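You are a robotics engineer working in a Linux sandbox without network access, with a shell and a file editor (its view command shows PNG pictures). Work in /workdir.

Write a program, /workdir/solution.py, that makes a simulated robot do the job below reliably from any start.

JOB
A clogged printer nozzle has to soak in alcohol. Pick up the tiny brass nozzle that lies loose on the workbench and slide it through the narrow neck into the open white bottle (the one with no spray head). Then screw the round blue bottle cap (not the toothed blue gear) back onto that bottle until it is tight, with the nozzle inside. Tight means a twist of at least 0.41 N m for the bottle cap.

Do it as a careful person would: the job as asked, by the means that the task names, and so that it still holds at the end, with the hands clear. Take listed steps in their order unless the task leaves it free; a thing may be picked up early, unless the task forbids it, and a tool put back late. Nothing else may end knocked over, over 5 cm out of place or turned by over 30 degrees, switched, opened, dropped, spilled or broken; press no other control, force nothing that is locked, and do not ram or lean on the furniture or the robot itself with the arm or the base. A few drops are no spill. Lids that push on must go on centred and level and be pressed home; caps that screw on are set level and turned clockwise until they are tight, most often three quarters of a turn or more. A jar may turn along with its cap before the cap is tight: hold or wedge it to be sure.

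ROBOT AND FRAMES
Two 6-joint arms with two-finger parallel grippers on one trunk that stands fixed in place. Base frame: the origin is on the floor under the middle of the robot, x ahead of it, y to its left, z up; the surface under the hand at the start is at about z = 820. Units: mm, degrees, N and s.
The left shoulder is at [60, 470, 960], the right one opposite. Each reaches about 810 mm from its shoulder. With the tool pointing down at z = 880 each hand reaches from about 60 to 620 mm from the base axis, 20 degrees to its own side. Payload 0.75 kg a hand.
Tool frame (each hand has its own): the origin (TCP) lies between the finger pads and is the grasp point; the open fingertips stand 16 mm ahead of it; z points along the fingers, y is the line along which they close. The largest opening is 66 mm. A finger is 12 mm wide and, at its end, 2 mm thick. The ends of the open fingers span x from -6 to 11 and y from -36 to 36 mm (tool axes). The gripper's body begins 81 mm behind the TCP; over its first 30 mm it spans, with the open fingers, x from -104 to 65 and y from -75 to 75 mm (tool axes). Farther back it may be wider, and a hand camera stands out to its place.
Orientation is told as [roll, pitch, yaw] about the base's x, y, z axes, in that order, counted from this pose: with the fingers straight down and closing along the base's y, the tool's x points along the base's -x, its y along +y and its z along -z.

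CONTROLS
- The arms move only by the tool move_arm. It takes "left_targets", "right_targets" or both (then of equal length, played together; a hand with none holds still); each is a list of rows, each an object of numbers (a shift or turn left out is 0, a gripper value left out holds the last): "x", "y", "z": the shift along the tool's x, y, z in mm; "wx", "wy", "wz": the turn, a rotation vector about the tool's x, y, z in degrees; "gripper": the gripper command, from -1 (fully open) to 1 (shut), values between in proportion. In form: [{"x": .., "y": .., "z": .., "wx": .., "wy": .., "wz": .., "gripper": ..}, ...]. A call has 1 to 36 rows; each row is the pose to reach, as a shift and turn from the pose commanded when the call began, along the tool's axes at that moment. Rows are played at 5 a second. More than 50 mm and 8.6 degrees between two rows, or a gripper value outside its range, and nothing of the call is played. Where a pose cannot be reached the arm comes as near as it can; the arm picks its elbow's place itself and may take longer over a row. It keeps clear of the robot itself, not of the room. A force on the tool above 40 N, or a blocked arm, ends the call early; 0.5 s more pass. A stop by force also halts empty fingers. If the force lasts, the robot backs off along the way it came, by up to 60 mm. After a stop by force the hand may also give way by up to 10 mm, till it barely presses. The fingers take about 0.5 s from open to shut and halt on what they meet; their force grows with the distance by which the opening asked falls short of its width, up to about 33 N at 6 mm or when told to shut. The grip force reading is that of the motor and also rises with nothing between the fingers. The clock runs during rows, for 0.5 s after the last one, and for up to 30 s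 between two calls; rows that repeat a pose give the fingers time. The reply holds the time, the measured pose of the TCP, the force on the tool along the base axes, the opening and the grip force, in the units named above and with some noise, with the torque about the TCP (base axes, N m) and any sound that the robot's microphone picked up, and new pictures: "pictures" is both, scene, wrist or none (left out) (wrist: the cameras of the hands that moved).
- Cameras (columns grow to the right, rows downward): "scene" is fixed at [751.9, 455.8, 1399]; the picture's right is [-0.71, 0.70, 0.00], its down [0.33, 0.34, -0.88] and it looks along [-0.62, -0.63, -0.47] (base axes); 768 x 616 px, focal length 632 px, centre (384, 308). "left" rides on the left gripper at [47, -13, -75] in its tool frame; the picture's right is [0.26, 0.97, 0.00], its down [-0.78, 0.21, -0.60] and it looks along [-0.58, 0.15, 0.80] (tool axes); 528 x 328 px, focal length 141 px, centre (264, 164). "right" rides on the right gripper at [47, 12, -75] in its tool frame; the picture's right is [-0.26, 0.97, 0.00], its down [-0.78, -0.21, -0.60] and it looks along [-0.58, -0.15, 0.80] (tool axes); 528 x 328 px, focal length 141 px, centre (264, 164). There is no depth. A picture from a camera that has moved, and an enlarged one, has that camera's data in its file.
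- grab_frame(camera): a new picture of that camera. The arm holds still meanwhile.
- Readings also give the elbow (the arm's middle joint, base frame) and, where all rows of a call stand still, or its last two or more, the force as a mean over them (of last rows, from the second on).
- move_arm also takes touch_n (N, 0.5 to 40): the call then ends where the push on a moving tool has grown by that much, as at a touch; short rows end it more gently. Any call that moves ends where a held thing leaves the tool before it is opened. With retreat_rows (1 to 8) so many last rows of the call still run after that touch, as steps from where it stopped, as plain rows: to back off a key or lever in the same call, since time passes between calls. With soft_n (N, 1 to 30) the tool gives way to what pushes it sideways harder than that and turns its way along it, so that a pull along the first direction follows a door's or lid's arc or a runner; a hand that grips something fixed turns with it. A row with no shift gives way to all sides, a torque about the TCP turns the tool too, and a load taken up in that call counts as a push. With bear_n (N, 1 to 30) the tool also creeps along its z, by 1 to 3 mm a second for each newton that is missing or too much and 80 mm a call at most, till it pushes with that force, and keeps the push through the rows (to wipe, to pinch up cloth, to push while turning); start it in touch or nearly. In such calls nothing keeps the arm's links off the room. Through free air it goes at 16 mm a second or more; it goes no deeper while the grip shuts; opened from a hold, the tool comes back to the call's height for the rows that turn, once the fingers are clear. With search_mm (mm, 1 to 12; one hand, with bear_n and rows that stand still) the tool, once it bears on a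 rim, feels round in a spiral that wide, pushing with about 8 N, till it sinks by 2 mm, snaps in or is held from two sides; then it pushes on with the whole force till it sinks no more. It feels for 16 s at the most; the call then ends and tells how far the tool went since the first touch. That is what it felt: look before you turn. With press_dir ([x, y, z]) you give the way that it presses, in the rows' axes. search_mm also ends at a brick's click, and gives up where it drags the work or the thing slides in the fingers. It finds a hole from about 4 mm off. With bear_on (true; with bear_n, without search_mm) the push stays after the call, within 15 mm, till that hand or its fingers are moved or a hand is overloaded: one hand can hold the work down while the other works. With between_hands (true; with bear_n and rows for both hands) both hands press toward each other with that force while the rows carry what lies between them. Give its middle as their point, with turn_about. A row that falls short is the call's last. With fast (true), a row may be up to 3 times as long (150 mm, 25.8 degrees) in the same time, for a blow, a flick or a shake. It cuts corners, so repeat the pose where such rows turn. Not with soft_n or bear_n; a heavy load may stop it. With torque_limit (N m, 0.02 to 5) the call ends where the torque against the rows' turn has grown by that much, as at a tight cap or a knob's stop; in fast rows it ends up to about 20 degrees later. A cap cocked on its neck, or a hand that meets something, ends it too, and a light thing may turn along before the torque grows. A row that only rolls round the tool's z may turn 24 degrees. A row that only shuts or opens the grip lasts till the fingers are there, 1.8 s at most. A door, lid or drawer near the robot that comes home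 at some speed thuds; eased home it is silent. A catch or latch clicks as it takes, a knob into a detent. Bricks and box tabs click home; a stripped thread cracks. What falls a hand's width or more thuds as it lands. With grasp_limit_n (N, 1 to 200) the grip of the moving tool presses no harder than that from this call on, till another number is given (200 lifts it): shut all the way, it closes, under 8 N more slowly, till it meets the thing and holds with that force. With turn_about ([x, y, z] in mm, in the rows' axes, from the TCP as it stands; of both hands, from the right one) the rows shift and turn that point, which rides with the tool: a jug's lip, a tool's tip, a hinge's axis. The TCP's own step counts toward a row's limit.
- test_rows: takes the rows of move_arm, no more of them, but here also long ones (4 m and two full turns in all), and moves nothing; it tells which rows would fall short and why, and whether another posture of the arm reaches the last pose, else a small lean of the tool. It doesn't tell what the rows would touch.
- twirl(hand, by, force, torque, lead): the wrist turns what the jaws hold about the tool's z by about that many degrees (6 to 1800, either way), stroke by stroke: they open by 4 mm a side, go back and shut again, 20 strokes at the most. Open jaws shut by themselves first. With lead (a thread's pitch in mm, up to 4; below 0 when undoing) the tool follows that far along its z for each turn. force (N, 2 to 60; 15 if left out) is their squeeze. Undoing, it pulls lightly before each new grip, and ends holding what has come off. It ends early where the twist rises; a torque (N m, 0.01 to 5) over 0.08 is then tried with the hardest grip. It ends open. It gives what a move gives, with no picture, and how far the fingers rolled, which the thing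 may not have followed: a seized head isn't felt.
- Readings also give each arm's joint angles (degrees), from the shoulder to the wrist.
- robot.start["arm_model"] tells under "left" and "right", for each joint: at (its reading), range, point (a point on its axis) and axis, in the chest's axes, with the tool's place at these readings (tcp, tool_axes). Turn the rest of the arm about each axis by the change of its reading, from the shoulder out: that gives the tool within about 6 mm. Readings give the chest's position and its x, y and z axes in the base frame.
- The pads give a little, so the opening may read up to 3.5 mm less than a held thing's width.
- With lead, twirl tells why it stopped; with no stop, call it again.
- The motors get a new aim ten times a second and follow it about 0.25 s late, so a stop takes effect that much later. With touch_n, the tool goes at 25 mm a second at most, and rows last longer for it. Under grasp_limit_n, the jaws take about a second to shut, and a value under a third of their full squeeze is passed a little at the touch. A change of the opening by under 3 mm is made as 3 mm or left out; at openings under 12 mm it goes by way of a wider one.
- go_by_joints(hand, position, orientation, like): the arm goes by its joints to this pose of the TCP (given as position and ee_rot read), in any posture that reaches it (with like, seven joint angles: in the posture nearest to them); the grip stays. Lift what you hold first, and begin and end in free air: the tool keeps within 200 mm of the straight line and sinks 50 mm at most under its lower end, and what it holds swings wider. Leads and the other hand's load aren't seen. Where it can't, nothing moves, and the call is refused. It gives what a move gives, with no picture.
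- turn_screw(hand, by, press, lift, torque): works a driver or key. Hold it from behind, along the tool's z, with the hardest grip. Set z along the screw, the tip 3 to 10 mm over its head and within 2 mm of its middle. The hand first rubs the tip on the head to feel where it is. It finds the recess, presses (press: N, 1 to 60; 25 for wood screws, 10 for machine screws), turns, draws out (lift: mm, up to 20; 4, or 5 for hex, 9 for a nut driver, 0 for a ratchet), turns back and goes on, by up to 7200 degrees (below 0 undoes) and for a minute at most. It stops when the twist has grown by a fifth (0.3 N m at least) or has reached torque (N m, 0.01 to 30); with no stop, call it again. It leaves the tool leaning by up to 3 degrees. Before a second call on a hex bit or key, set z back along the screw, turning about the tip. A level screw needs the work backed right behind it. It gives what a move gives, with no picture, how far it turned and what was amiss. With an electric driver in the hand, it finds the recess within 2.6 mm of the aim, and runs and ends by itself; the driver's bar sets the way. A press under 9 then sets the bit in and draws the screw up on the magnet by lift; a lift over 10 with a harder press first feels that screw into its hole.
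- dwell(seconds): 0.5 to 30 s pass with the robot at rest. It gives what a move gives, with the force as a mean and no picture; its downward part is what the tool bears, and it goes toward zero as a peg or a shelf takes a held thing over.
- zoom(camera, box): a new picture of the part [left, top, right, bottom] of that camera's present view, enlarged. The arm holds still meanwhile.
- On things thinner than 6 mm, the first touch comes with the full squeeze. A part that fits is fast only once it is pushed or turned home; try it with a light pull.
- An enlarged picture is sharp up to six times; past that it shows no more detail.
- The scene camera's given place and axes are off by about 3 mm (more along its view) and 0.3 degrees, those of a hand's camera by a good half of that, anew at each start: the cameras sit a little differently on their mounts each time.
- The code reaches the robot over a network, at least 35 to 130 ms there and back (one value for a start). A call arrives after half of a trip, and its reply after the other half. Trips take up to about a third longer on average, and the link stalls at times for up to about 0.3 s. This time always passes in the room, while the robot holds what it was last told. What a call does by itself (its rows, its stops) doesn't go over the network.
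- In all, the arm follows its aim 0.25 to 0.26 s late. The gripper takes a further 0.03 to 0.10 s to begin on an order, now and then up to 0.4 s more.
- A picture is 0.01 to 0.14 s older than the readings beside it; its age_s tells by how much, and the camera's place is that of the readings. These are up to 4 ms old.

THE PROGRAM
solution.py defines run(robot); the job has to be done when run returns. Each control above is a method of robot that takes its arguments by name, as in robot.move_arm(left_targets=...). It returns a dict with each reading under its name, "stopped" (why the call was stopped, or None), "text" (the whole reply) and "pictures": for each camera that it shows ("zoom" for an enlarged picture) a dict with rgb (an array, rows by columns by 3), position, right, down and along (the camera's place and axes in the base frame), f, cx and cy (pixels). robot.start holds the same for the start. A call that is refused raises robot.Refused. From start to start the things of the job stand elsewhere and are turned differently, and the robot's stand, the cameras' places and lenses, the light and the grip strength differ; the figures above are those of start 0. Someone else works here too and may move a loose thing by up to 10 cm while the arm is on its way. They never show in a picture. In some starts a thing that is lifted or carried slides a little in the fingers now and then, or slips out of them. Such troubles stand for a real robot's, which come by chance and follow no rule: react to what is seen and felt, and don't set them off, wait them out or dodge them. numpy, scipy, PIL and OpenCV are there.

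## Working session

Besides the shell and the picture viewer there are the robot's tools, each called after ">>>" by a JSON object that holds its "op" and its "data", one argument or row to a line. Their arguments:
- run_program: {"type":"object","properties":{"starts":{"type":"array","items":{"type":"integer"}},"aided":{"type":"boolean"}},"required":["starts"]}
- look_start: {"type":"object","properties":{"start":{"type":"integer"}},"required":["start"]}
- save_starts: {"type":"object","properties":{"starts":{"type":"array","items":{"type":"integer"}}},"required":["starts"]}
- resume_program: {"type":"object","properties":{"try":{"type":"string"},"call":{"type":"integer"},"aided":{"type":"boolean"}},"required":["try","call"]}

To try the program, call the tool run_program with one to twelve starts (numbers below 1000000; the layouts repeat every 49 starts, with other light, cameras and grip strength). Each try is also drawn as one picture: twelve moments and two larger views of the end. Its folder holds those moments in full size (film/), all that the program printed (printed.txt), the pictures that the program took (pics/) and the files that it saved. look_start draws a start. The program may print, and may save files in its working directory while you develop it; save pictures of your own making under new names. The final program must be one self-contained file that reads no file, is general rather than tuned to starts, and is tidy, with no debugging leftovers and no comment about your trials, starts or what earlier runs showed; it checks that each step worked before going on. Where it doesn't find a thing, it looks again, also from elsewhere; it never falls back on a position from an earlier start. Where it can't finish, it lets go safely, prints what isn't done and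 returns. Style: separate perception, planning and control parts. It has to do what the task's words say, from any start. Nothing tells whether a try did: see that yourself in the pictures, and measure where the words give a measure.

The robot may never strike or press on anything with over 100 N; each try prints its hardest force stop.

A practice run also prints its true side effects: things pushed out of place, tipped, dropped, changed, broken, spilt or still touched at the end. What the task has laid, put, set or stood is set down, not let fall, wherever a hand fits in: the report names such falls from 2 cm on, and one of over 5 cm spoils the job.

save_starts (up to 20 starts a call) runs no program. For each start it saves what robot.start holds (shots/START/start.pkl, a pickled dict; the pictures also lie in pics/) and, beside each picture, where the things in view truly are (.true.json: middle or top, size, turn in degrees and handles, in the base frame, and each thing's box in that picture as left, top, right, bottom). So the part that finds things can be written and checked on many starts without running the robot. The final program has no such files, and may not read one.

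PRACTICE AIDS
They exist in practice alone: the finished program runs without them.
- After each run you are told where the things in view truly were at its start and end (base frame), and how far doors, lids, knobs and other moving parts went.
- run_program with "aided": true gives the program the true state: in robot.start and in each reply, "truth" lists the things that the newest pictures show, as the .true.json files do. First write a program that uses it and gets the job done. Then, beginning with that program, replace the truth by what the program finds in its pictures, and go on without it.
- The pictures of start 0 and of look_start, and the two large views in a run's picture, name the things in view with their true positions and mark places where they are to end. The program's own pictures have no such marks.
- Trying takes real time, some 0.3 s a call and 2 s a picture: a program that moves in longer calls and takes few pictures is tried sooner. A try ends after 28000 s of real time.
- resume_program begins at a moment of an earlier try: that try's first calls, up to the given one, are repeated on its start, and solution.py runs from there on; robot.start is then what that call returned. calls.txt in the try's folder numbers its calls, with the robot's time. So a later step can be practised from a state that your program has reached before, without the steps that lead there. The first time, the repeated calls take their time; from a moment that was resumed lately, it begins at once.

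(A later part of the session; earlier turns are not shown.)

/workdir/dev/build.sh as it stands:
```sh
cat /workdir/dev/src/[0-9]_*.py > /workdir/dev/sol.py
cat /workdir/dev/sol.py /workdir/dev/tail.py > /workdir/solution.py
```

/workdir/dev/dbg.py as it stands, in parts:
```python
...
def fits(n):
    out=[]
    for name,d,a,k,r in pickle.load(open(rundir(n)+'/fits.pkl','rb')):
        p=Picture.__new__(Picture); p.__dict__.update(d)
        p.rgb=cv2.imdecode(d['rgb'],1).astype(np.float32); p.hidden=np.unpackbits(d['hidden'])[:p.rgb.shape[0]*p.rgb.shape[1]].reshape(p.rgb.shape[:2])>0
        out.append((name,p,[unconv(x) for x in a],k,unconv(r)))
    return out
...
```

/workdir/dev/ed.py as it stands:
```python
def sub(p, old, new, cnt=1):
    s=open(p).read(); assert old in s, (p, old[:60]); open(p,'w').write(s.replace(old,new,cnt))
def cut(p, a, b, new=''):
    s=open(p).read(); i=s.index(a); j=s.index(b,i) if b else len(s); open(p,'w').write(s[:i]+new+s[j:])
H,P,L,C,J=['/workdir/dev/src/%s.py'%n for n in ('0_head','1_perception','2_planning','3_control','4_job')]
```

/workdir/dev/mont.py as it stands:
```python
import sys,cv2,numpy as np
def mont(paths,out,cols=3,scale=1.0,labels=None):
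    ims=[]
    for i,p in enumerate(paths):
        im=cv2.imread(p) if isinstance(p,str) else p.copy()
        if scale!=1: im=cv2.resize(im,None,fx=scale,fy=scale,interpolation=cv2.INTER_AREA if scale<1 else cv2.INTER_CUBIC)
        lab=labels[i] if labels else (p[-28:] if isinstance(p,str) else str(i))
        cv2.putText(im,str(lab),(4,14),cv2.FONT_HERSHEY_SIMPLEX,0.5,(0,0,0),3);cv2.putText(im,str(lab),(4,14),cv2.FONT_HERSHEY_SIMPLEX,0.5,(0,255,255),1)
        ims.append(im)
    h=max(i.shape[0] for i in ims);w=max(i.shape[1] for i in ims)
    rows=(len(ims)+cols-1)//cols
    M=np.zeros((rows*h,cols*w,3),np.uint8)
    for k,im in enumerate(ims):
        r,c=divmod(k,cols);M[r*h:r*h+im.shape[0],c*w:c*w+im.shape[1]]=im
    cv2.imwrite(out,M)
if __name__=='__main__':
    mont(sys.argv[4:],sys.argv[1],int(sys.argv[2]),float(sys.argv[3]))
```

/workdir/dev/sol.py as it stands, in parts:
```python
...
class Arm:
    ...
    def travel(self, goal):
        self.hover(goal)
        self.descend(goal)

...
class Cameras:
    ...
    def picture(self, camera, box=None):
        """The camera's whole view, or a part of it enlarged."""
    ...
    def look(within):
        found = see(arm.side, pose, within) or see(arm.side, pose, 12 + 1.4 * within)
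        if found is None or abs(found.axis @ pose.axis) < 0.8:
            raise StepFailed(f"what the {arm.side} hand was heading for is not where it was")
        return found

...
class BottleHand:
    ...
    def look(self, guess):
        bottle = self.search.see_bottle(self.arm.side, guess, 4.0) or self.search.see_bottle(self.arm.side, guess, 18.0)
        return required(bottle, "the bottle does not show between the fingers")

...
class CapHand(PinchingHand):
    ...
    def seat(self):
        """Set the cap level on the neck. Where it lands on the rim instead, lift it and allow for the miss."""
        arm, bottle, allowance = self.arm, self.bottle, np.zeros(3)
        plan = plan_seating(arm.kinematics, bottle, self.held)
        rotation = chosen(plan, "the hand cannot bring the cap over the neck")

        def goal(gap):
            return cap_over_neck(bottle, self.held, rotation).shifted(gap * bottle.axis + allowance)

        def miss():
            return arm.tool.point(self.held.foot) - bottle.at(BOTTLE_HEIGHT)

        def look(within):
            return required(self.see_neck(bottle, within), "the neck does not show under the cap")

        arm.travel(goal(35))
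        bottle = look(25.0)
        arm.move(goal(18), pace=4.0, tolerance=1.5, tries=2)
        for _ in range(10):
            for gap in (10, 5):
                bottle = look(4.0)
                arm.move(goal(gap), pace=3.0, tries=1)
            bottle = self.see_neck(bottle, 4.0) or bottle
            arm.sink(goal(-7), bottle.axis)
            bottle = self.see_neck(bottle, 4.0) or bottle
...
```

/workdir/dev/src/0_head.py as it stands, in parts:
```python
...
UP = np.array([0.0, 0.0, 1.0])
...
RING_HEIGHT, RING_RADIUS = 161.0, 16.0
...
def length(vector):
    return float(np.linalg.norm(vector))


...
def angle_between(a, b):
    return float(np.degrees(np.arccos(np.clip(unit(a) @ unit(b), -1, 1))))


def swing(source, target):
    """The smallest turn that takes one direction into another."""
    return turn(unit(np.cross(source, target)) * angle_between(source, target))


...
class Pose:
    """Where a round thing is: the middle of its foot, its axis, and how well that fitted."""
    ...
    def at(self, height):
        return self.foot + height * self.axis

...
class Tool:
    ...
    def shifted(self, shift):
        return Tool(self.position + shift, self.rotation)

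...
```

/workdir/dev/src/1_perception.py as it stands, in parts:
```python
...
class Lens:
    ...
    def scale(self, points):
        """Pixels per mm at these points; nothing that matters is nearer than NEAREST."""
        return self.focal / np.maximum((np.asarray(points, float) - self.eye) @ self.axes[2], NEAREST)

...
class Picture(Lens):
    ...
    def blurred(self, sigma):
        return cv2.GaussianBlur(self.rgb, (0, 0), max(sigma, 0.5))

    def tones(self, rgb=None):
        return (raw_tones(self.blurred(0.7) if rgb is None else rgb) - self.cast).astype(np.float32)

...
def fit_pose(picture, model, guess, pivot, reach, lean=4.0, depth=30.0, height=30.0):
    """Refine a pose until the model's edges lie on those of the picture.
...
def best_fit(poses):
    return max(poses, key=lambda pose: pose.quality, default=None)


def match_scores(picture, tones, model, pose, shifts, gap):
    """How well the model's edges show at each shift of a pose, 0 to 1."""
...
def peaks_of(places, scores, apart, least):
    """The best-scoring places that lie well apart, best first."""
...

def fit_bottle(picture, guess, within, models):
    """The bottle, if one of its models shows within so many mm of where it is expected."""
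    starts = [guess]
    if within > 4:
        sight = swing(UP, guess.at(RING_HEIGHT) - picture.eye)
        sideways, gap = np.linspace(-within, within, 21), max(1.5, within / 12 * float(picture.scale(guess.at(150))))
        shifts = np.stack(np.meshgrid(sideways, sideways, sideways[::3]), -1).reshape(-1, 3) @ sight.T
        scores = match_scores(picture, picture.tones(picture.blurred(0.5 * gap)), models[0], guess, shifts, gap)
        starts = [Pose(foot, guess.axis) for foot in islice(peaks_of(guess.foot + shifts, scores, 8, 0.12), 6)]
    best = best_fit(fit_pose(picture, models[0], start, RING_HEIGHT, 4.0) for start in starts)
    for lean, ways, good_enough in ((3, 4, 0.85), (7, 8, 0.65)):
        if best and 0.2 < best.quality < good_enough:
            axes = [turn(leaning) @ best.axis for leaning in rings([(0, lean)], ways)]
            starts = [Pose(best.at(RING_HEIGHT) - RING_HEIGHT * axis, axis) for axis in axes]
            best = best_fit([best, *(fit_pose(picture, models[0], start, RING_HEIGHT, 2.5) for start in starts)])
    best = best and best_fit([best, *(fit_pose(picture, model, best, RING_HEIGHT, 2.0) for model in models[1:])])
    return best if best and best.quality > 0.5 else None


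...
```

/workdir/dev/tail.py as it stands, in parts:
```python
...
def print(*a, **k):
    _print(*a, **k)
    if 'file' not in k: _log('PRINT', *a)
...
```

>>> {"op": "run_program", "data": {
  "starts": [76,77,78,79,80,81,82,83,98,99,100,101],
  "aided": true
}}

```text
start 76: the program ran to its end; ended at 296 s after 238 calls; force stops 0; side effects: none; picture: runs/033_start76/film.png
truly, at the start (base frame, mm): brass nozzle middle [292.0, 358.0, 830.0], turned -19.0 degrees; alcohol bottle middle [465.0, 54.0, 909.0], turned 58.0 degrees; lamp head middle [544.0, -610.0, 977.0], turned to -0.0 degrees (shut 0.0, open 60.0); spray bottle trigger middle [593.0, 50.0, 1000.0], turned to -0.0 degrees (shut 0.0, open 20.0); test cube middle [380.0, 347.0, 830.0], turned -90.0 degrees
truly, at the end (base frame, mm): alcohol bottle middle [464.0, 55.0, 909.0], turned 57.0 degrees; lamp head middle [544.0, -610.0, 977.0], turned to -0.0 degrees (shut 0.0, open 60.0); test cube middle [380.0, 347.0, 830.0], turned -90.0 degrees; bottle cap middle [464.0, 55.0, 994.0], turned -167.0 degrees; lamp plug middle [658.0, -375.0, 867.0], turned -90.0 degrees; printer plug middle [658.0, -260.0, 867.0], turned -90.0 degrees; lamp neck middle [549.0, -730.0, 986.0], turned to -0.1 degrees (shut 0.0, open 50.0)
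truly, parts that move: lamp head turns from 0 (shut) to 60 (open) degrees: -0 at the start, -0 to -0 on the way, -0 at the end; spray bottle trigger turns from 0 (shut) to 20 (open) degrees: -0 at the start, -0 to -0 on the way, -0 at the end; lamp neck turns from 0 (shut) to 50 (open) degrees: -0.1 at the start, -0.1 to -0.1 on the way, -0.1 at the end
The nozzle is in the bottle, and the cap is on tight.

start 77: the program ran to its end; ended at 295 s after 236 calls; force stops 0; side effects: none; picture: runs/033_start77/film.png
truly, at the start (base frame, mm): brass nozzle middle [399.0, 105.0, 830.0], turned 9.0 degrees; alcohol bottle middle [392.0, 34.0, 909.0], turned -9.0 degrees; bottle cap middle [360.0, -170.0, 828.0], turned -90.0 degrees; spray bottle trigger middle [593.0, 0.0, 1000.0], turned to -0.0 degrees (shut 0.0, open 20.0); test cube middle [449.0, 170.0, 830.0], turned -90.0 degrees
truly, at the end (base frame, mm): alcohol bottle middle [392.0, 34.0, 909.0], turned -12.0 degrees; caliper slider middle [539.0, 431.0, 830.0], slid to -0.0 (shut 0.0, open 130.0); bottle cap middle [392.0, 34.0, 994.0], turned -170.0 degrees; lamp head middle [544.0, -660.0, 977.0], turned to -0.0 degrees (shut 0.0, open 60.0); test cube middle [449.0, 170.0, 830.0], turned -90.0 degrees; printed panel middle [575.0, 325.0, 830.0], turned -97.0 degrees; digital caliper middle [604.0, 424.0, 823.0], turned 0.0 degrees; lamp plug middle [658.0, -425.0, 867.0], turned -90.0 degrees; printer plug middle [658.0, -310.0, 867.0], turned -90.0 degrees; dryer plug middle [658.0, -195.0, 867.0], turned -90.0 degrees
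truly, parts that move: spray bottle trigger turns from 0 (shut) to 20 (open) degrees: -0 at the start, -0 to -0 on the way, -0 at the end; lamp head turns from 0 (shut) to 60 (open) degrees: -0 at the start, -0 to -0 on the way, -0 at the end; caliper slider slides from 0 (shut) to 130 (open) mm: -0 at the start, -0 to -0 on the way, -0 at the end
The nozzle is in the bottle, and the cap is on tight.

start 78: the program ran to its end; ended at 308 s after 251 calls; force stops 0; side effects: none; picture: runs/033_start78/film.png
truly, at the start (base frame, mm): brass nozzle middle [482.0, 172.0, 830.0], turned 50.0 degrees; alcohol bottle middle [341.0, -42.0, 909.0], turned -111.0 degrees; bottle cap middle [360.0, -120.0, 828.0], turned -90.0 degrees; spray bottle trigger middle [593.0, 50.0, 1000.0], turned to -0.0 degrees (shut 0.0, open 20.0); test cube middle [380.0, 262.0, 830.0], turned -90.0 degrees; alcohol spray bottle middle [600.0, 20.0, 932.0], turned -76.0 degrees
truly, at the end (base frame, mm): alcohol bottle middle [346.0, -48.0, 909.0], turned -112.0 degrees; test cube middle [380.0, 262.0, 830.0], turned -90.0 degrees; lamp head middle [544.0, -610.0, 977.0], turned to -0.0 degrees (shut 0.0, open 60.0); bottle cap middle [346.0, -48.0, 994.0], turned -175.0 degrees; caliper slider middle [539.0, 481.0, 830.0], slid to -0.0 (shut 0.0, open 130.0); printed panel middle [575.0, 375.0, 830.0], turned -97.0 degrees; sanding block middle [560.0, 245.0, 835.0], turned 22.0 degrees; filament curl middle [530.0, 560.0, 827.0], turned 150.0 degrees; lamp plug middle [658.0, -375.0, 867.0], turned -90.0 degrees; digital caliper middle [604.0, 473.0, 823.0], turned 0.0 degrees; printer plug middle [658.0, -260.0, 867.0], turned -90.0 degrees;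 lamp neck middle [549.0, -730.0, 986.0], turned to -0.1 degrees (shut 0.0, open 50.0); spray bottle trigger middle [593.0, 50.0, 1000.0], turned to -0.0 degrees (shut 0.0, open 20.0); filament curl middle [645.0, 300.0, 827.0], turned -90.0 degrees
truly, parts that move: spray bottle trigger turns from 0 (shut) to 20 (open) degrees: -0 at the start, -0 to -0 on the way, -0 at the end; lamp head turns from 0 (shut) to 60 (open) degrees: -0 at the start, -0 to -0 on the way, -0 at the end; lamp neck turns from 0 (shut) to 50 (open) degrees: -0.1 at the start, -0.1 to -0.1 on the way, -0.1 at the end; caliper slider slides from 0 (shut) to 130 (open) mm: -0 at the start, -0 to -0 on the way, -0 at the end
The nozzle is in the bottle, and the cap is on tight.

start 79: the program ran to its end; ended at 329 s after 263 calls; force stops 0; side effects: none; picture: runs/033_start79/film.png
truly, at the start (base frame, mm): brass nozzle middle [421.0, 266.0, 830.0], turned -92.0 degrees; alcohol bottle middle [473.0, 154.0, 909.0], turned 77.0 degrees; lamp head middle [544.0, -560.0, 977.0], turned to -0.0 degrees (shut 0.0, open 60.0); lamp neck middle [549.0, -680.0, 986.0], turned to -0.1 degrees (shut 0.0, open 50.0); test cube middle [380.0, 366.0, 830.0], turned -90.0 degrees; spray bottle trigger middle [593.0, 100.0, 1000.0], turned to -0.0 degrees (shut 0.0, open 20.0); sanding block middle [560.0, 295.0, 835.0], turned 22.0 degrees
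truly, at the end (base frame, mm): alcohol bottle middle [467.0, 151.0, 909.0], turned 76.0 degrees; bottle cap middle [467.0, 151.0, 994.0], turned -163.0 degrees; test cube middle [380.0, 366.0, 830.0], turned -90.0 degrees; lamp head middle [544.0, -560.0, 977.0], turned to -0.0 degrees (shut 0.0, open 60.0); sanding block middle [560.0, 295.0, 835.0], turned 22.0 degrees; printed panel middle [575.0, 425.0, 830.0], turned -97.0 degrees; caliper slider middle [539.0, 531.0, 830.0], slid to -0.0 (shut 0.0, open 130.0); lamp neck middle [549.0, -680.0, 986.0], turned to -0.1 degrees (shut 0.0, open 50.0); spray bottle trigger middle [593.0, 100.0, 1000.0], turned to -0.0 degrees (shut 0.0, open 20.0); lamp plug middle [658.0, -325.0, 867.0], turned -90.0 degrees; digital caliper middle [604.0, 524.0, 823.0], turned 0.0 degrees; filament curl middle [530.0, 610.0, 827.0], turned 150.0 degrees; sponge middle [585.0, 185.0, 836.0]; printer plug middle [658.0, -210.0, 867.0], turned -90.0 degrees
truly, parts that move: lamp head turns from 0 (shut) to 60 (open) degrees: -0 at the start, -0 to -0 on the way, -0 at the end; lamp neck turns from 0 (shut) to 50 (open) degrees: -0.1 at the start, -0.1 to -0.1 on the way, -0.1 at the end; spray bottle trigger turns from 0 (shut) to 20 (open) degrees: -0 at the start, -0 to -0 on the way, -0 at the end; caliper slider slides from 0 (shut) to 130 (open) mm: -0 at the start, -0 to -0 on the way, -0 at the end
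The nozzle is in the bottle, and the cap is on tight.

start 80: the program ran to its end; ended at 280 s after 223 calls; force stops 0; side effects: none; picture: runs/033_start80/film.png
truly, at the start (base frame, mm): brass nozzle middle [395.0, 24.0, 830.0], turned 50.0 degrees; alcohol bottle middle [311.0, -87.0, 909.0], turned -153.0 degrees; bottle cap middle [360.0, -170.0, 828.0], turned -90.0 degrees; filament curl middle [530.0, 510.0, 827.0], turned 150.0 degrees; caliper slider middle [539.0, 431.0, 830.0], slid to -0.0 (shut 0.0, open 130.0); alcohol spray bottle middle [600.0, -30.0, 932.0], turned -76.0 degrees; digital caliper middle [604.0, 423.0, 823.0], turned 0.0 degrees; printed panel middle [575.0, 325.0, 830.0], turned -97.0 degrees
truly, at the end (base frame, mm): alcohol bottle middle [312.0, -87.0, 909.0], turned -154.0 degrees; bottle cap middle [312.0, -87.0, 994.0], turned -180.0 degrees; lamp head middle [544.0, -660.0, 977.0], turned to -0.0 degrees (shut 0.0, open 60.0); test cube middle [380.0, 118.0, 830.0], turned -90.0 degrees; lamp plug middle [658.0, -425.0, 867.0], turned -90.0 degrees; printer plug middle [658.0, -310.0, 867.0], turned -90.0 degrees; dryer plug middle [658.0, -195.0, 867.0], turned -90.0 degrees
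truly, parts that move: caliper slider slides from 0 (shut) to 130 (open) mm: -0 at the start, -0 to -0 on the way, -0 at the end; lamp head turns from 0 (shut) to 60 (open) degrees: -0 at the start, -0 to -0 on the way, -0 at the end; spray bottle trigger turns from 0 (shut) to 20 (open) degrees: -0 at the start, -0 to -0 on the way, -0 at the end
The nozzle is in the bottle, and the cap is on tight.

start 81: the program ran to its end; ended at 281 s after 220 calls; force stops 0; side effects: none; picture: runs/033_start81/film.png
truly, at the start (base frame, mm): brass nozzle middle [463.0, 238.0, 830.0], turned -4.0 degrees; alcohol bottle middle [354.0, 5.0, 909.0], turned 24.0 degrees; lamp head middle [544.0, -560.0, 977.0], turned to -0.0 degrees (shut 0.0, open 60.0); lamp neck middle [549.0, -680.0, 986.0], turned to -0.1 degrees (shut 0.0, open 50.0); spray bottle trigger middle [593.0, 100.0, 1000.0], turned to -0.0 degrees (shut 0.0, open 20.0); test cube middle [434.0, 270.0, 830.0], turned -90.0 degrees; bottle cap middle [360.0, -70.0, 828.0], turned -90.0 degrees
truly, at the end (base frame, mm): alcohol bottle middle [354.0, 1.0, 909.0], turned 25.0 degrees; lamp head middle [544.0, -560.0, 977.0], turned to -0.0 degrees (shut 0.0, open 60.0); test cube middle [434.0, 270.0, 830.0], turned -90.0 degrees; sanding block middle [560.0, 295.0, 835.0], turned 22.0 degrees; lamp neck middle [549.0, -680.0, 986.0], turned to -0.1 degrees (shut 0.0, open 50.0); spray bottle trigger middle [593.0, 100.0, 1000.0], turned to -0.0 degrees (shut 0.0, open 20.0); bottle cap middle [354.0, 1.0, 994.0], turned 176.0 degrees; lamp plug middle [658.0, -325.0, 867.0], turned -90.0 degrees; sponge middle [585.0, 185.0, 836.0]; printer plug middle [658.0, -210.0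, 867.0], turned -90.0 degrees
truly, parts that move: lamp head turns from 0 (shut) to 60 (open) degrees: -0 at the start, -0 to -0 on the way, -0 at the end; lamp neck turns from 0 (shut) to 50 (open) degrees: -0.1 at the start, -0.1 to -0.1 on the way, -0.1 at the end; spray bottle trigger turns from 0 (shut) to 20 (open) degrees: -0 at the start, -0 to -0 on the way, -0 at the end; caliper slider slides from 0 (shut) to 130 (open) mm: -0 at the start, -0 to -0 on the way, -0 at the end
The nozzle is in the bottle, and the cap is on tight.

start 82: the program ran to its end; ended at 375 s after 303 calls; force stops 0; side effects: none; picture: runs/033_start82/film.png
truly, at the start (base frame, mm): brass nozzle middle [581.0, 232.0, 830.0], turned -9.0 degrees; alcohol bottle middle [434.0, 89.0, 909.0], turned 4.0 degrees; lamp head middle [644.0, -510.0, 977.0], turned to -0.0 degrees (shut 0.0, open 60.0); test cube middle [444.0, 320.0, 830.0], turned -90.0 degrees; lamp neck middle [649.0, -630.0, 986.0], turned to -0.1 degrees (shut 0.0, open 50.0)
truly, at the end (base frame, mm): alcohol bottle middle [437.0, 88.0, 909.0], turned 4.0 degrees; test cube middle [444.0, 320.0, 830.0], turned -90.0 degrees; bottle cap middle [437.0, 88.0, 994.0], turned 37.0 degrees; lamp head middle [644.0, -510.0, 977.0], turned to -0.0 degrees (shut 0.0, open 60.0); lamp neck middle [649.0, -630.0, 986.0], turned to -0.1 degrees (shut 0.0, open 50.0); sanding block middle [660.0, 345.0, 835.0], turned 22.0 degrees; spray bottle trigger middle [693.0, 150.0, 1000.0], turned to -0.0 degrees (shut 0.0, open 20.0)
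truly, parts that move: lamp head turns from 0 (shut) to 60 (open) degrees: -0 at the start, -0 to -0 on the way, -0 at the end; lamp neck turns from 0 (shut) to 50 (open) degrees: -0.1 at the start, -0.1 to -0.1 on the way, -0.1 at the end; spray bottle trigger turns from 0 (shut) to 20 (open) degrees: -0 at the start, -0 to -0 on the way, -0 at the end
The nozzle is in the bottle, and the cap is on tight.

start 83: the program ran to its end; ended at 312 s after 254 calls; force stops 0; side effects: none; picture: runs/033_start83/film.png
truly, at the start (base frame, mm): brass nozzle middle [414.0, 139.0, 830.0], turned -21.0 degrees; alcohol bottle middle [379.0, -46.0, 909.0], turned -63.0 degrees; lamp head middle [644.0, -610.0, 977.0], turned to -0.0 degrees (shut 0.0, open 60.0); test cube middle [430.0, 220.0, 830.0], turned -90.0 degrees
truly, at the end (base frame, mm): alcohol bottle middle [377.0, -44.0, 909.0], turned -71.0 degrees; test cube middle [430.0, 220.0, 830.0], turned -90.0 degrees; bottle cap middle [377.0, -44.0, 994.0], turned 169.0 degrees; lamp head middle [644.0, -610.0, 977.0], turned to -0.0 degrees (shut 0.0, open 60.0)
truly, parts that move: lamp head turns from 0 (shut) to 60 (open) degrees: -0 at the start, -0 to -0 on the way, -0 at the end; caliper slider slides from 0 (shut) to 130 (open) mm: -0 at the start, -0 to -0 on the way, -0 at the end; spray bottle trigger turns from 0 (shut) to 20 (open) degrees: -0 at the start, -0 to -0 on the way, -0 at the end
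The nozzle is in the bottle, and the cap is on tight.

start 98: the program ran to its end; ended at 254 s after 199 calls; force stops 0; side effects: none; picture: runs/033_start98/film.png
truly, at the start (base frame, mm): brass nozzle middle [375.0, 156.0, 830.0], turned 105.0 degrees; alcohol bottle middle [284.0, 102.0, 909.0], turned -74.0 degrees; lamp head middle [544.0, -560.0, 977.0], turned to -0.0 degrees (shut 0.0, open 60.0); spray bottle trigger middle [593.0, 100.0, 1000.0], turned to -0.0 degrees (shut 0.0, open 20.0); test cube middle [319.0, 270.0, 830.0], turned -90.0 degrees; lamp neck middle [549.0, -680.0, 986.0], turned to -0.1 degrees (shut 0.0, open 50.0); alcohol spray bottle middle [600.0, 70.0, 932.0], turned -76.0 degrees; bottle cap middle [360.0, -70.0, 828.0], turned -90.0 degrees
truly, at the end (base frame, mm): alcohol bottle middle [285.0, 101.0, 909.0], turned -75.0 degrees; bottle cap middle [285.0, 101.0, 994.0], turned -177.0 degrees; lamp head middle [544.0, -560.0, 977.0], turned to -0.0 degrees (shut 0.0, open 60.0); test cube middle [319.0, 270.0, 830.0], turned -90.0 degrees; sanding block middle [560.0, 295.0, 835.0], turned 22.0 degrees; printed panel middle [575.0, 425.0, 830.0], turned -97.0 degrees; caliper slider middle [539.0, 531.0, 830.0], slid to -0.0 (shut 0.0, open 130.0); lamp neck middle [549.0, -680.0, 986.0], turned to -0.1 degrees (shut 0.0, open 50.0); spray bottle trigger middle [593.0, 100.0, 1000.0], turned to -0.0 degrees (shut 0.0, open 20.0); lamp plug middle [658.0, -325.0, 867.0], turned -90.0 degrees; digital caliper middle [604.0, 524.0, 823.0], turned 0.0 degrees; filament curl middle [530.0, 610.0, 827.0], turned 150.0 degrees; sponge middle [585.0, 185.0, 836.0]; printer plug middle [658.0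, -210.0, 867.0], turned -90.0 degrees
truly, parts that move: lamp head turns from 0 (shut) to 60 (open) degrees: -0 at the start, -0 to -0 on the way, -0 at the end; spray bottle trigger turns from 0 (shut) to 20 (open) degrees: -0 at the start, -0 to -0 on the way, -0 at the end; lamp neck turns from 0 (shut) to 50 (open) degrees: -0.1 at the start, -0.1 to -0.1 on the way, -0.1 at the end; caliper slider slides from 0 (shut) to 130 (open) mm: -0 at the start, -0 to -0 on the way, -0 at the end
The nozzle is in the bottle, and the cap is on tight.

start 99: the program ran to its end; ended at 262 s after 214 calls; force stops 0; side effects: none; picture: runs/033_start99/film.png
truly, at the start (base frame, mm): brass nozzle middle [326.0, 66.0, 830.0], turned -168.0 degrees; alcohol bottle middle [447.0, 88.0, 909.0], turned 137.0 degrees; bottle cap middle [410.0, -270.0, 828.0], turned -90.0 degrees; filament curl middle [580.0, 410.0, 827.0], turned 150.0 degrees
truly, at the end (base frame, mm): alcohol bottle middle [450.0, 84.0, 909.0], turned 139.0 degrees; bottle cap middle [450.0, 84.0, 994.0], turned -168.0 degrees; test cube middle [430.0, 183.0, 830.0], turned -90.0 degrees; filament curl middle [580.0, 410.0, 827.0], turned 150.0 degrees; caliper slider middle [589.0, 331.0, 830.0], slid to -0.0 (shut 0.0, open 130.0); digital caliper middle [654.0, 324.0, 823.0], turned 0.0 degrees; printed panel middle [625.0, 225.0, 830.0], turned -97.0 degrees; paint brush middle [650.0, 480.0, 828.0], turned -14.0 degrees
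truly, parts that move: spray bottle trigger turns from 0 (shut) to 20 (open) degrees: -0 at the start, -0 to -0 on the way, -0 at the end; caliper slider slides from 0 (shut) to 130 (open) mm: -0 at the start, -0 to -0 on the way, -0 at the end
The nozzle is in the bottle, and the cap is on tight.

start 100: the program ran to its end; ended at 248 s after 203 calls; force stops 0; side effects: none; picture: runs/033_start100/film.png
truly, at the start (base frame, mm): brass nozzle middle [447.0, 340.0, 830.0], turned 85.0 degrees; alcohol bottle middle [304.0, 39.0, 909.0], turned 53.0 degrees; lamp head middle [544.0, -610.0, 977.0], turned to -0.0 degrees (shut 0.0, open 60.0); spray bottle trigger middle [593.0, 50.0, 1000.0], turned to -0.0 degrees (shut 0.0, open 20.0); lamp neck middle [549.0, -730.0, 986.0], turned to -0.1 degrees (shut 0.0, open 50.0); test cube middle [380.0, 341.0, 830.0], turned -90.0 degrees; bottle cap middle [360.0, -120.0, 828.0], turned -90.0 degrees
truly, at the end (base frame, mm): alcohol bottle middle [302.0, 36.0, 909.0], turned 52.0 degrees; test cube middle [380.0, 341.0, 830.0], turned -90.0 degrees; lamp head middle [544.0, -610.0, 977.0], turned to -0.0 degrees (shut 0.0, open 60.0); bottle cap middle [302.0, 36.0, 994.0], turned -177.0 degrees; caliper slider middle [539.0, 481.0, 830.0], slid to -0.0 (shut 0.0, open 130.0); printed panel middle [575.0, 375.0, 830.0], turned -97.0 degrees; sanding block middle [560.0, 245.0, 835.0], turned 22.0 degrees; filament curl middle [530.0, 560.0, 827.0], turned 150.0 degrees; lamp plug middle [658.0, -375.0, 867.0], turned -90.0 degrees; digital caliper middle [604.0, 474.0, 823.0], turned 0.0 degrees; printer plug middle [658.0, -260.0, 867.0], turned -90.0 degrees; lamp neck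 middle [549.0, -730.0, 986.0], turned to -0.1 degrees (shut 0.0, open 50.0); spray bottle trigger middle [593.0, 50.0, 1000.0], turned to -0.0 degrees (shut 0.0, open 20.0)
truly, parts that move: lamp head turns from 0 (shut) to 60 (open) degrees: -0 at the start, -0 to -0 on the way, -0 at the end; spray bottle trigger turns from 0 (shut) to 20 (open) degrees: -0 at the start, -0 to -0 on the way, -0 at the end; lamp neck turns from 0 (shut) to 50 (open) degrees: -0.1 at the start, -0.1 to -0.1 on the way, -0.1 at the end; caliper slider slides from 0 (shut) to 130 (open) mm: -0 at the start, -0 to -0 on the way, -0 at the end
The nozzle is in the bottle, and the cap is on tight.

start 101: the program ran to its end; ended at 477 s after 386 calls; force stops 0; side effects: none; picture: runs/033_start101/film.png
truly, at the start (base frame, mm): brass nozzle middle [363.0, 63.0, 830.0], turned 66.0 degrees; alcohol bottle middle [433.0, 96.0, 909.0], turned 101.0 degrees; test cube middle [430.0, 283.0, 830.0], turned -90.0 degrees; lamp head middle [594.0, -660.0, 977.0], turned to -0.0 degrees (shut 0.0, open 60.0)
truly, at the end (base frame, mm): alcohol bottle middle [430.0, 105.0, 909.0], turned 111.0 degrees; bottle cap middle [430.0, 105.0, 994.0], turned -159.0 degrees; test cube middle [430.0, 283.0, 830.0], turned -90.0 degrees; caliper slider middle [589.0, 431.0, 830.0], slid to -0.0 (shut 0.0, open 130.0); filament curl middle [580.0, 510.0, 827.0], turned 150.0 degrees; lamp head middle [594.0, -660.0, 977.0], turned to -0.0 degrees (shut 0.0, open 60.0); printed panel middle [625.0, 325.0, 830.0], turned -97.0 degrees; digital caliper middle [654.0, 424.0, 823.0], turned 0.0 degrees; sanding block middle [610.0, 195.0, 835.0], turned 22.0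 degrees; lamp plug middle [708.0, -425.0, 867.0], turned -90.0 degrees; printer plug middle [708.0, -310.0, 867.0], turned -90.0 degrees
truly, parts that move: lamp head turns from 0 (shut) to 60 (open) degrees: -0 at the start, -0 to -0 on the way, -0 at the end; caliper slider slides from 0 (shut) to 130 (open) mm: -0 at the start, -0 to -0 on the way, -0 at the end; spray bottle trigger turns from 0 (shut) to 20 (open) degrees: -0 at the start, -0 to -0 on the way, -0 at the end
Setback: the neck does not show under the cap.
Setback: what the left hand was heading for is not where it was.
The nozzle is in the bottle, and the cap is on tight.
```

```bash
cd /workdir && n=$(grep -n "neck does not show" runs/033_start101/log.txt | head -1 | cut -d: -f1); sed -n "$((n-22)),$((n+2))p" runs/033_start101/log.txt | cut -c1-190; echo; n=$(grep -n "heading for" runs/033_start101/log.txt | head -1 | cut -d: -f1); sed -n "$((n-14)),$((n+2))p" runs/033_start101/log.txt | cut -c1-190
```

```text
[227.4 c206]        move l to [361.  -87.6 960.2] err [ 1.7  0.7 -0.1] rot 1.0 w 60.7 q [ 61.  34. 100.  -2. -40.   6.]
[227.4 c207]         TRUE alcohol bottle [349.0, -92.0, 924.0] 0 90.0
[227.4 c207]      = fit_bottle #73 hand Pose([352.4 -89.7 847.7] [ 3.5  5.3 56.9] q0.73) moved [ 0.1  0.1 -0. ]
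[227.4 c207]        slid False Pose([112.8  -0.8   3.8] [-57.    0.7  -6.2] q0.73)
[227.4 c207]    > set_down
[230.3 c208]        move l to [360.9 -87.8 944.7] err [-2.2 -1.6  1.2] rot 0.8 w 60.7 q [ 61.  36. 100.  -3. -42.   6.]
[232.8 c210]        grip l 66.0 -> 66.0 force 0.0
[232.8 c211]         TRUE alcohol bottle [347.0, -94.0, 909.0] 0 91.0
[232.8 c211]      = fit_bottle #74 hand Pose([350.6 -90.8 832.8] [ 3.4  4.8 57. ] q0.79) moved [ 8.8 -1.4 -0.9]
[232.8 c211]    > grip
[234.6 c212]        move l to [359.9 -86.9 942. ] err [0.9 0.6 0.4] rot 0.4 w 66.0 q [ 61.  36. 100.  -3. -44.   8.]
[235.9 c213]        grip l 0 -> 61.0 force 32.5
[235.9 c214]      = fit_bottle #75 hand Pose([351.6 -89.8 833.3] [ 3.4  5.  57. ] q0.76) moved [1.  1.5 0.4]
[237.6 c215]      move l to [360.7 -86.  939.4] err [-0.1  0.   2.9] rot 0.3 w 61.0 q [ 61.  36. 100.  -3. -45.   7.]
[237.6 c215]    > seat
[237.6 c215]      = plan_seating (-0.47, R[z[  0.    0.  -57.3] x[53.3 21.1  0. ]])
[247.7 c220]        move r to [ 358.7  -93.2 1053.3] err [1.9 0.2 1.4] rot 0.5 w 29.9 q [  51.   26.   55.    0.   99. -150.]
[247.7 c221]         TRUE bottle cap [363.0, -87.0, 1042.0] 1 77.0
[247.7 c221]      = fit_held_cap #76 hand Pose([ 0.7 -0.3 20.2] [ -1.   -0.8 -57.3] q0.81)
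[247.7 c221]      = fit_bottle #77 hand None
[247.7 c221]      = fit_bottle #78 hand Pose([337.5 -94.7 821.8] [ 1.7 -1.  57.3] q0.53) moved [-16.5  -5.1   1.7]
[247.7 c221]        CAP-NECK hidden
[247.7 c221]      !! seat the neck does not show under the cap
[247.7 c221]    !! screw_cap_on the neck does not show under the cap
[247.7 c221]  PRINT Setback: the neck does not show under the cap.

[277.5 c242]    = plan_capping_place (0.07, [355.8 -97.2 820. ])
[277.5 c242]    > take
[280.7 c243]        grip l 66.0 -> 66.0 force 0.0
[283.7 c244]      > confirm_bottle
[283.7 c245]        = fit_bottle #82 scene Pose([352.3 -86.5 813.6] [-0.2  0.  57.3] q0.91) moved [-4.3 10.7 -6.4]
[288.7 c248]        move l to [ 330.9  -49.5 1009.5] err [ 0.7  0.  -1.3] rot 0.2 w 66.0 q [ 62.  20. 110.  -0. -36.   0.]
[288.7 c249]         TRUE bottle cap [335.0, -381.0, 1120.0] 10 -106.0
[288.7 c249]      = fit_bottle #83 hand Pose([348.6 -97.1 835.4] [ 3.4  5.1 57. ] q0.84) moved [ 2.7 15.2 14.4]
[291.0 c250]        move l to [ 357.7  -92.7 1024.6] err [-0.2  2.6 -1.4] rot 0.4 w 66.0 q [ 62.  27.  98.  -3. -33.   7.]
[291.0 c251]         TRUE bottle cap [335.0, -381.0, 1121.0] 10 -106.0
[291.0 c251]      = fit_bottle #84 hand Pose([ 353.8 -112.1  836.1] [-1.3 12.1 56. ] q0.58) moved [-8.6  5.8 -2.2]
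[293.0 c252]        move l to [354.  -94.1 994.2] err [-0.2 -1.6  3.1] rot 0.4 w 66.0 q [ 62.  34.  98.  -1. -49.   5.]
[293.0 c253]      = fit_bottle #85 hand None
[293.0 c254]      = fit_bottle #86 hand None
[293.0 c254]      !! take what the left hand was heading for is not where it was
[293.0 c254]    !! screw_cap_on what the left hand was heading for is not where it was
[293.0 c254]  PRINT Setback: what the left hand was heading for is not where it was.
```

```bash
cd /workdir/dev && python dbg.py 33_101 77,78,83,84,85,75 500 w
```

```text
(no output)
```

View /workdir/dev/m1.png

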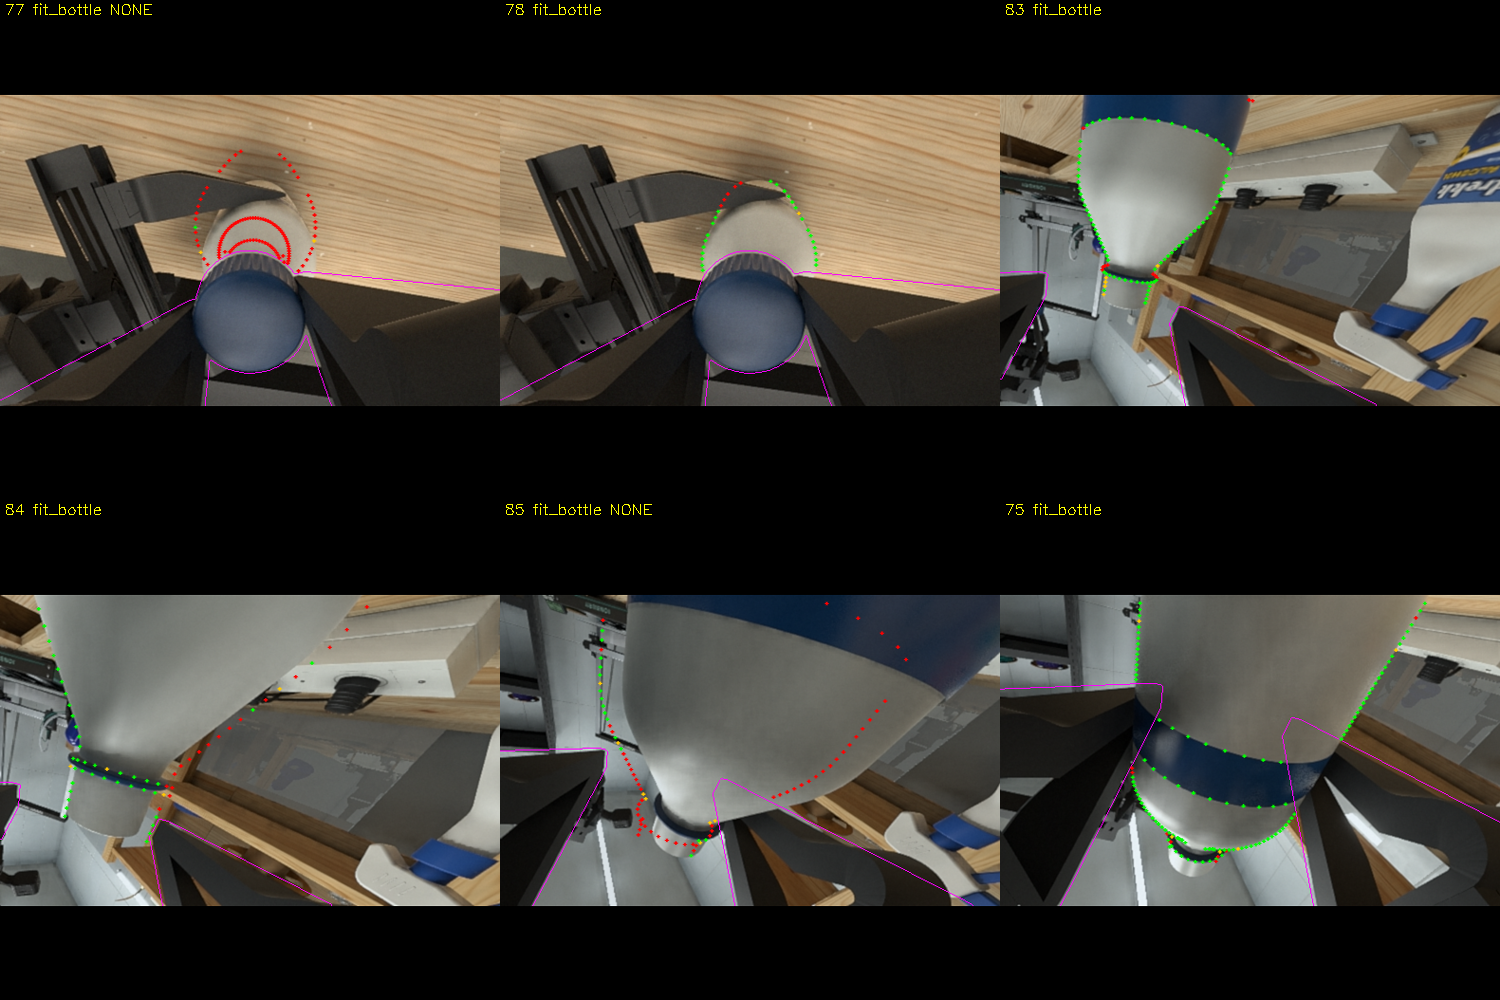

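```bash
cd /workdir/dev && python - <<'EOF'
from ed import *
cut(P,'def fit_bottle(','    for lean, ways, good_enough','''def search_bottle(picture, model, guess, within):
    """The best fit from the likeliest starts within so many mm of a guess."""
    sight = swing(UP, guess.at(RING_HEIGHT) - picture.eye)
    sideways, gap = np.linspace(-within, within, 21), max(1.5, within / 12 * float(picture.scale(guess.at(150))))
    shifts = np.stack(np.meshgrid(sideways, sideways, sideways[::3]), -1).reshape(-1, 3) @ sight.T
    scores = match_scores(picture, picture.tones(picture.blurred(0.5 * gap)), model, guess, shifts, gap)
    feet = islice(peaks_of(guess.foot + shifts, scores, 8, 0.12), 6)
    return best_fit(fit_pose(picture, model, Pose(foot, guess.axis), RING_HEIGHT, 4.0) for foot in feet)


def fit_bottle(picture, guess, within, models):
    """The bottle, if one of its models shows within so many mm of where it is expected."""
    best = fit_pose(picture, models[0], guess, RING_HEIGHT, 4.0) if within <= 4 else None
    if not best or best.quality < 0.65:
        farther = search_bottle(picture, models[0], guess, max(within, 10))
        best = farther if farther and (not best or farther.quality > best.quality + 0.15) else best
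''')
sub(J,'''        arm.travel(goal(35))
        bottle = look(25.0)''','''        arm.travel(goal(35).shifted(-22 * rotation[:, 0]))
        bottle = look(25.0)''')
sub(J,'''        """Set the cap level on the neck. Where it lands on the rim instead, lift it and allow for the miss."""''',
'''        """Set the cap level on the neck. Where it lands on the rim instead, lift it and allow for the miss.

        The first look is taken from the side, where the cap does not hide the neck.
        """''')
EOF
./build.sh; cat > refit2.py <<'EOF'
from dbg import *
import os
S=[]
for d in sorted(glob.glob('/workdir/runs/02[5-9]_*')+glob.glob('/workdir/runs/03[0-9]_*')):
    n=os.path.basename(d); key='%d_%s'%(int(n[:3]),n.split('start')[1])
    try: F=fits(key)
    except Exception as e: continue
    for i,(name,p,a,k,r) in enumerate(F):
        if name!='fit_bottle' or a[1]>4 or (r and r.quality>0.75): continue
        m=fit_bottle(p,*a,**k)
        if (m is None)!=(r is None): print(key,i,r and r.quality,m and (m.quality,m.at(150)-a[0].at(150),angle_between(m.axis,a[0].axis))); continue
        if m is None: continue
        S.append((length(m.at(150)-r.at(150)),angle_between(m.axis,r.axis),r.quality,m.quality,angle_between(r.axis,a[0].axis),angle_between(m.axis,a[0].axis),length(r.at(150)-a[0].at(150)),length(m.at(150)-a[0].at(150)),a[1]))
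        if S[-1][0]>1 or S[-1][1]>1: print(key,i,np.array(S[-1]))
S=np.array(S); print(len(S)); print(np.percentile(S[S[:,-1]<5],[0,5,50,95,100],axis=0))
EOF
time python refit2.py
```

```text
25_20 38 None (0.8275862068965517, array([ -2.32,   1.21, -17.34]), 1.830184142418215)
25_22 100 None (0.8543046357615894, array([  0.27,   0.25, -15.96]), 0.22967658526632226)
25_22 104 None (0.8589743589743589, array([ -0.56,   1.35, -13.89]), 0.3138967438034363)
25_25 89 None (0.8523489932885906, array([  2.31,   0.54, -17.81]), 3.052470258249976)
25_26 42 None (0.8260869565217391, array([  0.34,  -1.08, -16.38]), 1.7868266652341638)
25_26 46 None (0.8585858585858586, array([  0.18,   1.58, -11.7 ]), 0.6088961463830925)
26_31 70 None (0.7763157894736842, array([ -0.4 ,   1.33, -19.07]), 0.7858728679387412)
26_32 29 None (0.8539325842696629, array([ -0.32,   1.1 , -15.17]), 0.5397072259644)
26_32 37 None (0.8636363636363636, array([  1.91,  -0.35, -17.85]), 2.021119957894223)
26_33 36 [1.02 1.33 0.68 0.78 0.54 1.72 1.25 0.56 4.  ]
27_52 48 None (0.796875, array([-2.89, -4.19, -1.27]), 1.5376214486633075)
27_55 38 None (0.8787878787878788, array([ -0.16,  -0.54, -11.77]), 0.3649334732789115)
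27_55 64 None (0.9072847682119205, array([ -0.15,  -0.65, -17.56]), 0.3158153378416108)
27_56 54 None (0.7666666666666667, array([ -0.47,  -1.26, -16.39]), 2.5382633307198974)
27_56 58 None (0.7634408602150538, array([  1.14,  -1.96, -14.36]), 0.25609555132686473)
27_57 14 [3.43 2.24 0.52 0.84 3.71 1.99 5.56 4.65 4.  ]
29_0 544 None (0.8545454545454545, array([ -0.04,  -0.66, -11.37]), 0.6815340164797362)
29_0 548 None (0.8625, array([ -1.47,   0.52, -14.78]), 1.5206340769419613)
29_27 36 None (0.8255813953488372, array([ -0.26,  -0.28, -16.97]), 0.7612915497103546)
30_61 26 [10.9   1.47  0.6   0.98  3.55  5.    4.81 15.22  4.  ]
30_61 68 [14.6   2.4   0.58  0.92  2.43  0.18 15.72  5.28  4.  ]
30_61 69 None (0.8936170212765957, array([  4.31, -13.08,   1.96]), 2.6677083029210773)
30_61 125 None (0.8819875776397516, array([  1.59,   2.28, -13.08]), 0.7795127742209905)
31_59 117 None (0.7865168539325843, array([ -2.54,   1.65, -16.49]), 0.07794595841905905)
32_68 117 None (0.8444444444444444, array([-8.28, 10.83, -0.32]), 0.6857485933227464)
32_68 141 None (0.832258064516129, array([ -1.54,   0.91, -18.32]), 1.071136480825019)
32_70 65 None (0.7777777777777778, array([  1.38,  -2.98, -14.44]), 2.5132999260167903)
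32_70 119 None (0.86875, array([  1.23,  -2.66, -12.92]), 0.739921035130354)
32_73 114 None (0.8838709677419355, array([  1.87,  -3.86, -18.33]), 1.2119096903575557)
32_73 120 None (0.8851351351351351, array([  0.65,   0.06, -19.65]), 2.5774494482543613)
32_73 126 None (0.8940397350993378, array([  2.13,  -1.3 , -18.88]), 2.672895458657895)
32_74 81 [ 8.17  9.63  0.57  0.89 10.24  0.64  7.35  4.09  4.  ]
32_74 82 None (0.5147058823529411, array([-9.43, -0.4 , -1.71]), 3.543655459226664)
32_74 88 [10.75  4.01  0.55  0.85  4.8   0.86  9.94  4.17  4.  ]
33_101 4 [3.27 6.86 0.67 0.77 7.58 0.94 5.72 6.2  4.  ]
33_101 10 None (0.7804878048780488, array([  0.17,  -0.96, -18.7 ]), 2.1873836502132002)
33_101 59 None (0.717391304347826, array([ -0.93,  -0.22, -15.24]), 1.2733747885143905)
33_101 84 [6.16 7.57 0.58 0.77 8.48 0.95 7.98 5.34 4.  ]
33_101 92 None (0.8636363636363636, array([ 2.88,  3.1 , -1.15]), 0.40027757577819045)
33_101 118 None (0.847682119205298, array([  1.56,  -3.08, -16.57]), 2.5445385609710294)
33_77 9 None (0.8383838383838383, array([ -0.7 ,   0.98, -11.34]), 0.9348392369506053)
33_78 54 None (0.8695652173913043, array([  1.36,  -2.68, -13.53]), 0.2380916798353006)
33_78 58 None (0.8526315789473684, array([ -0.  ,  -0.64, -13.04]), 0.4744057178844232)
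33_83 54 None (0.8222222222222222, array([  0.14,  -0.54, -15.19]), 0.306059611587344)
33_99 87 None (0.819672131147541, array([-3.71,  4.22, -1.12]), 2.4144994196053156)
395
[[ 0.    0.    0.52  0.52  0.    0.    0.02  0.01  4.  ]
 [ 0.    0.    0.64  0.65  0.02  0.03  0.04  0.04  4.  ]
 [ 0.    0.    0.72  0.73  0.2   0.2   0.45  0.46  4.  ]
 [ 0.35  0.35  0.75  0.8   3.73  2.9   2.77  2.77  4.  ]
 [14.6   9.63  0.75  0.98 10.24  6.93 15.72 15.22  4.  ]]
real	5m22.888s
user	5m16.250s
sys	0m5.980s
```

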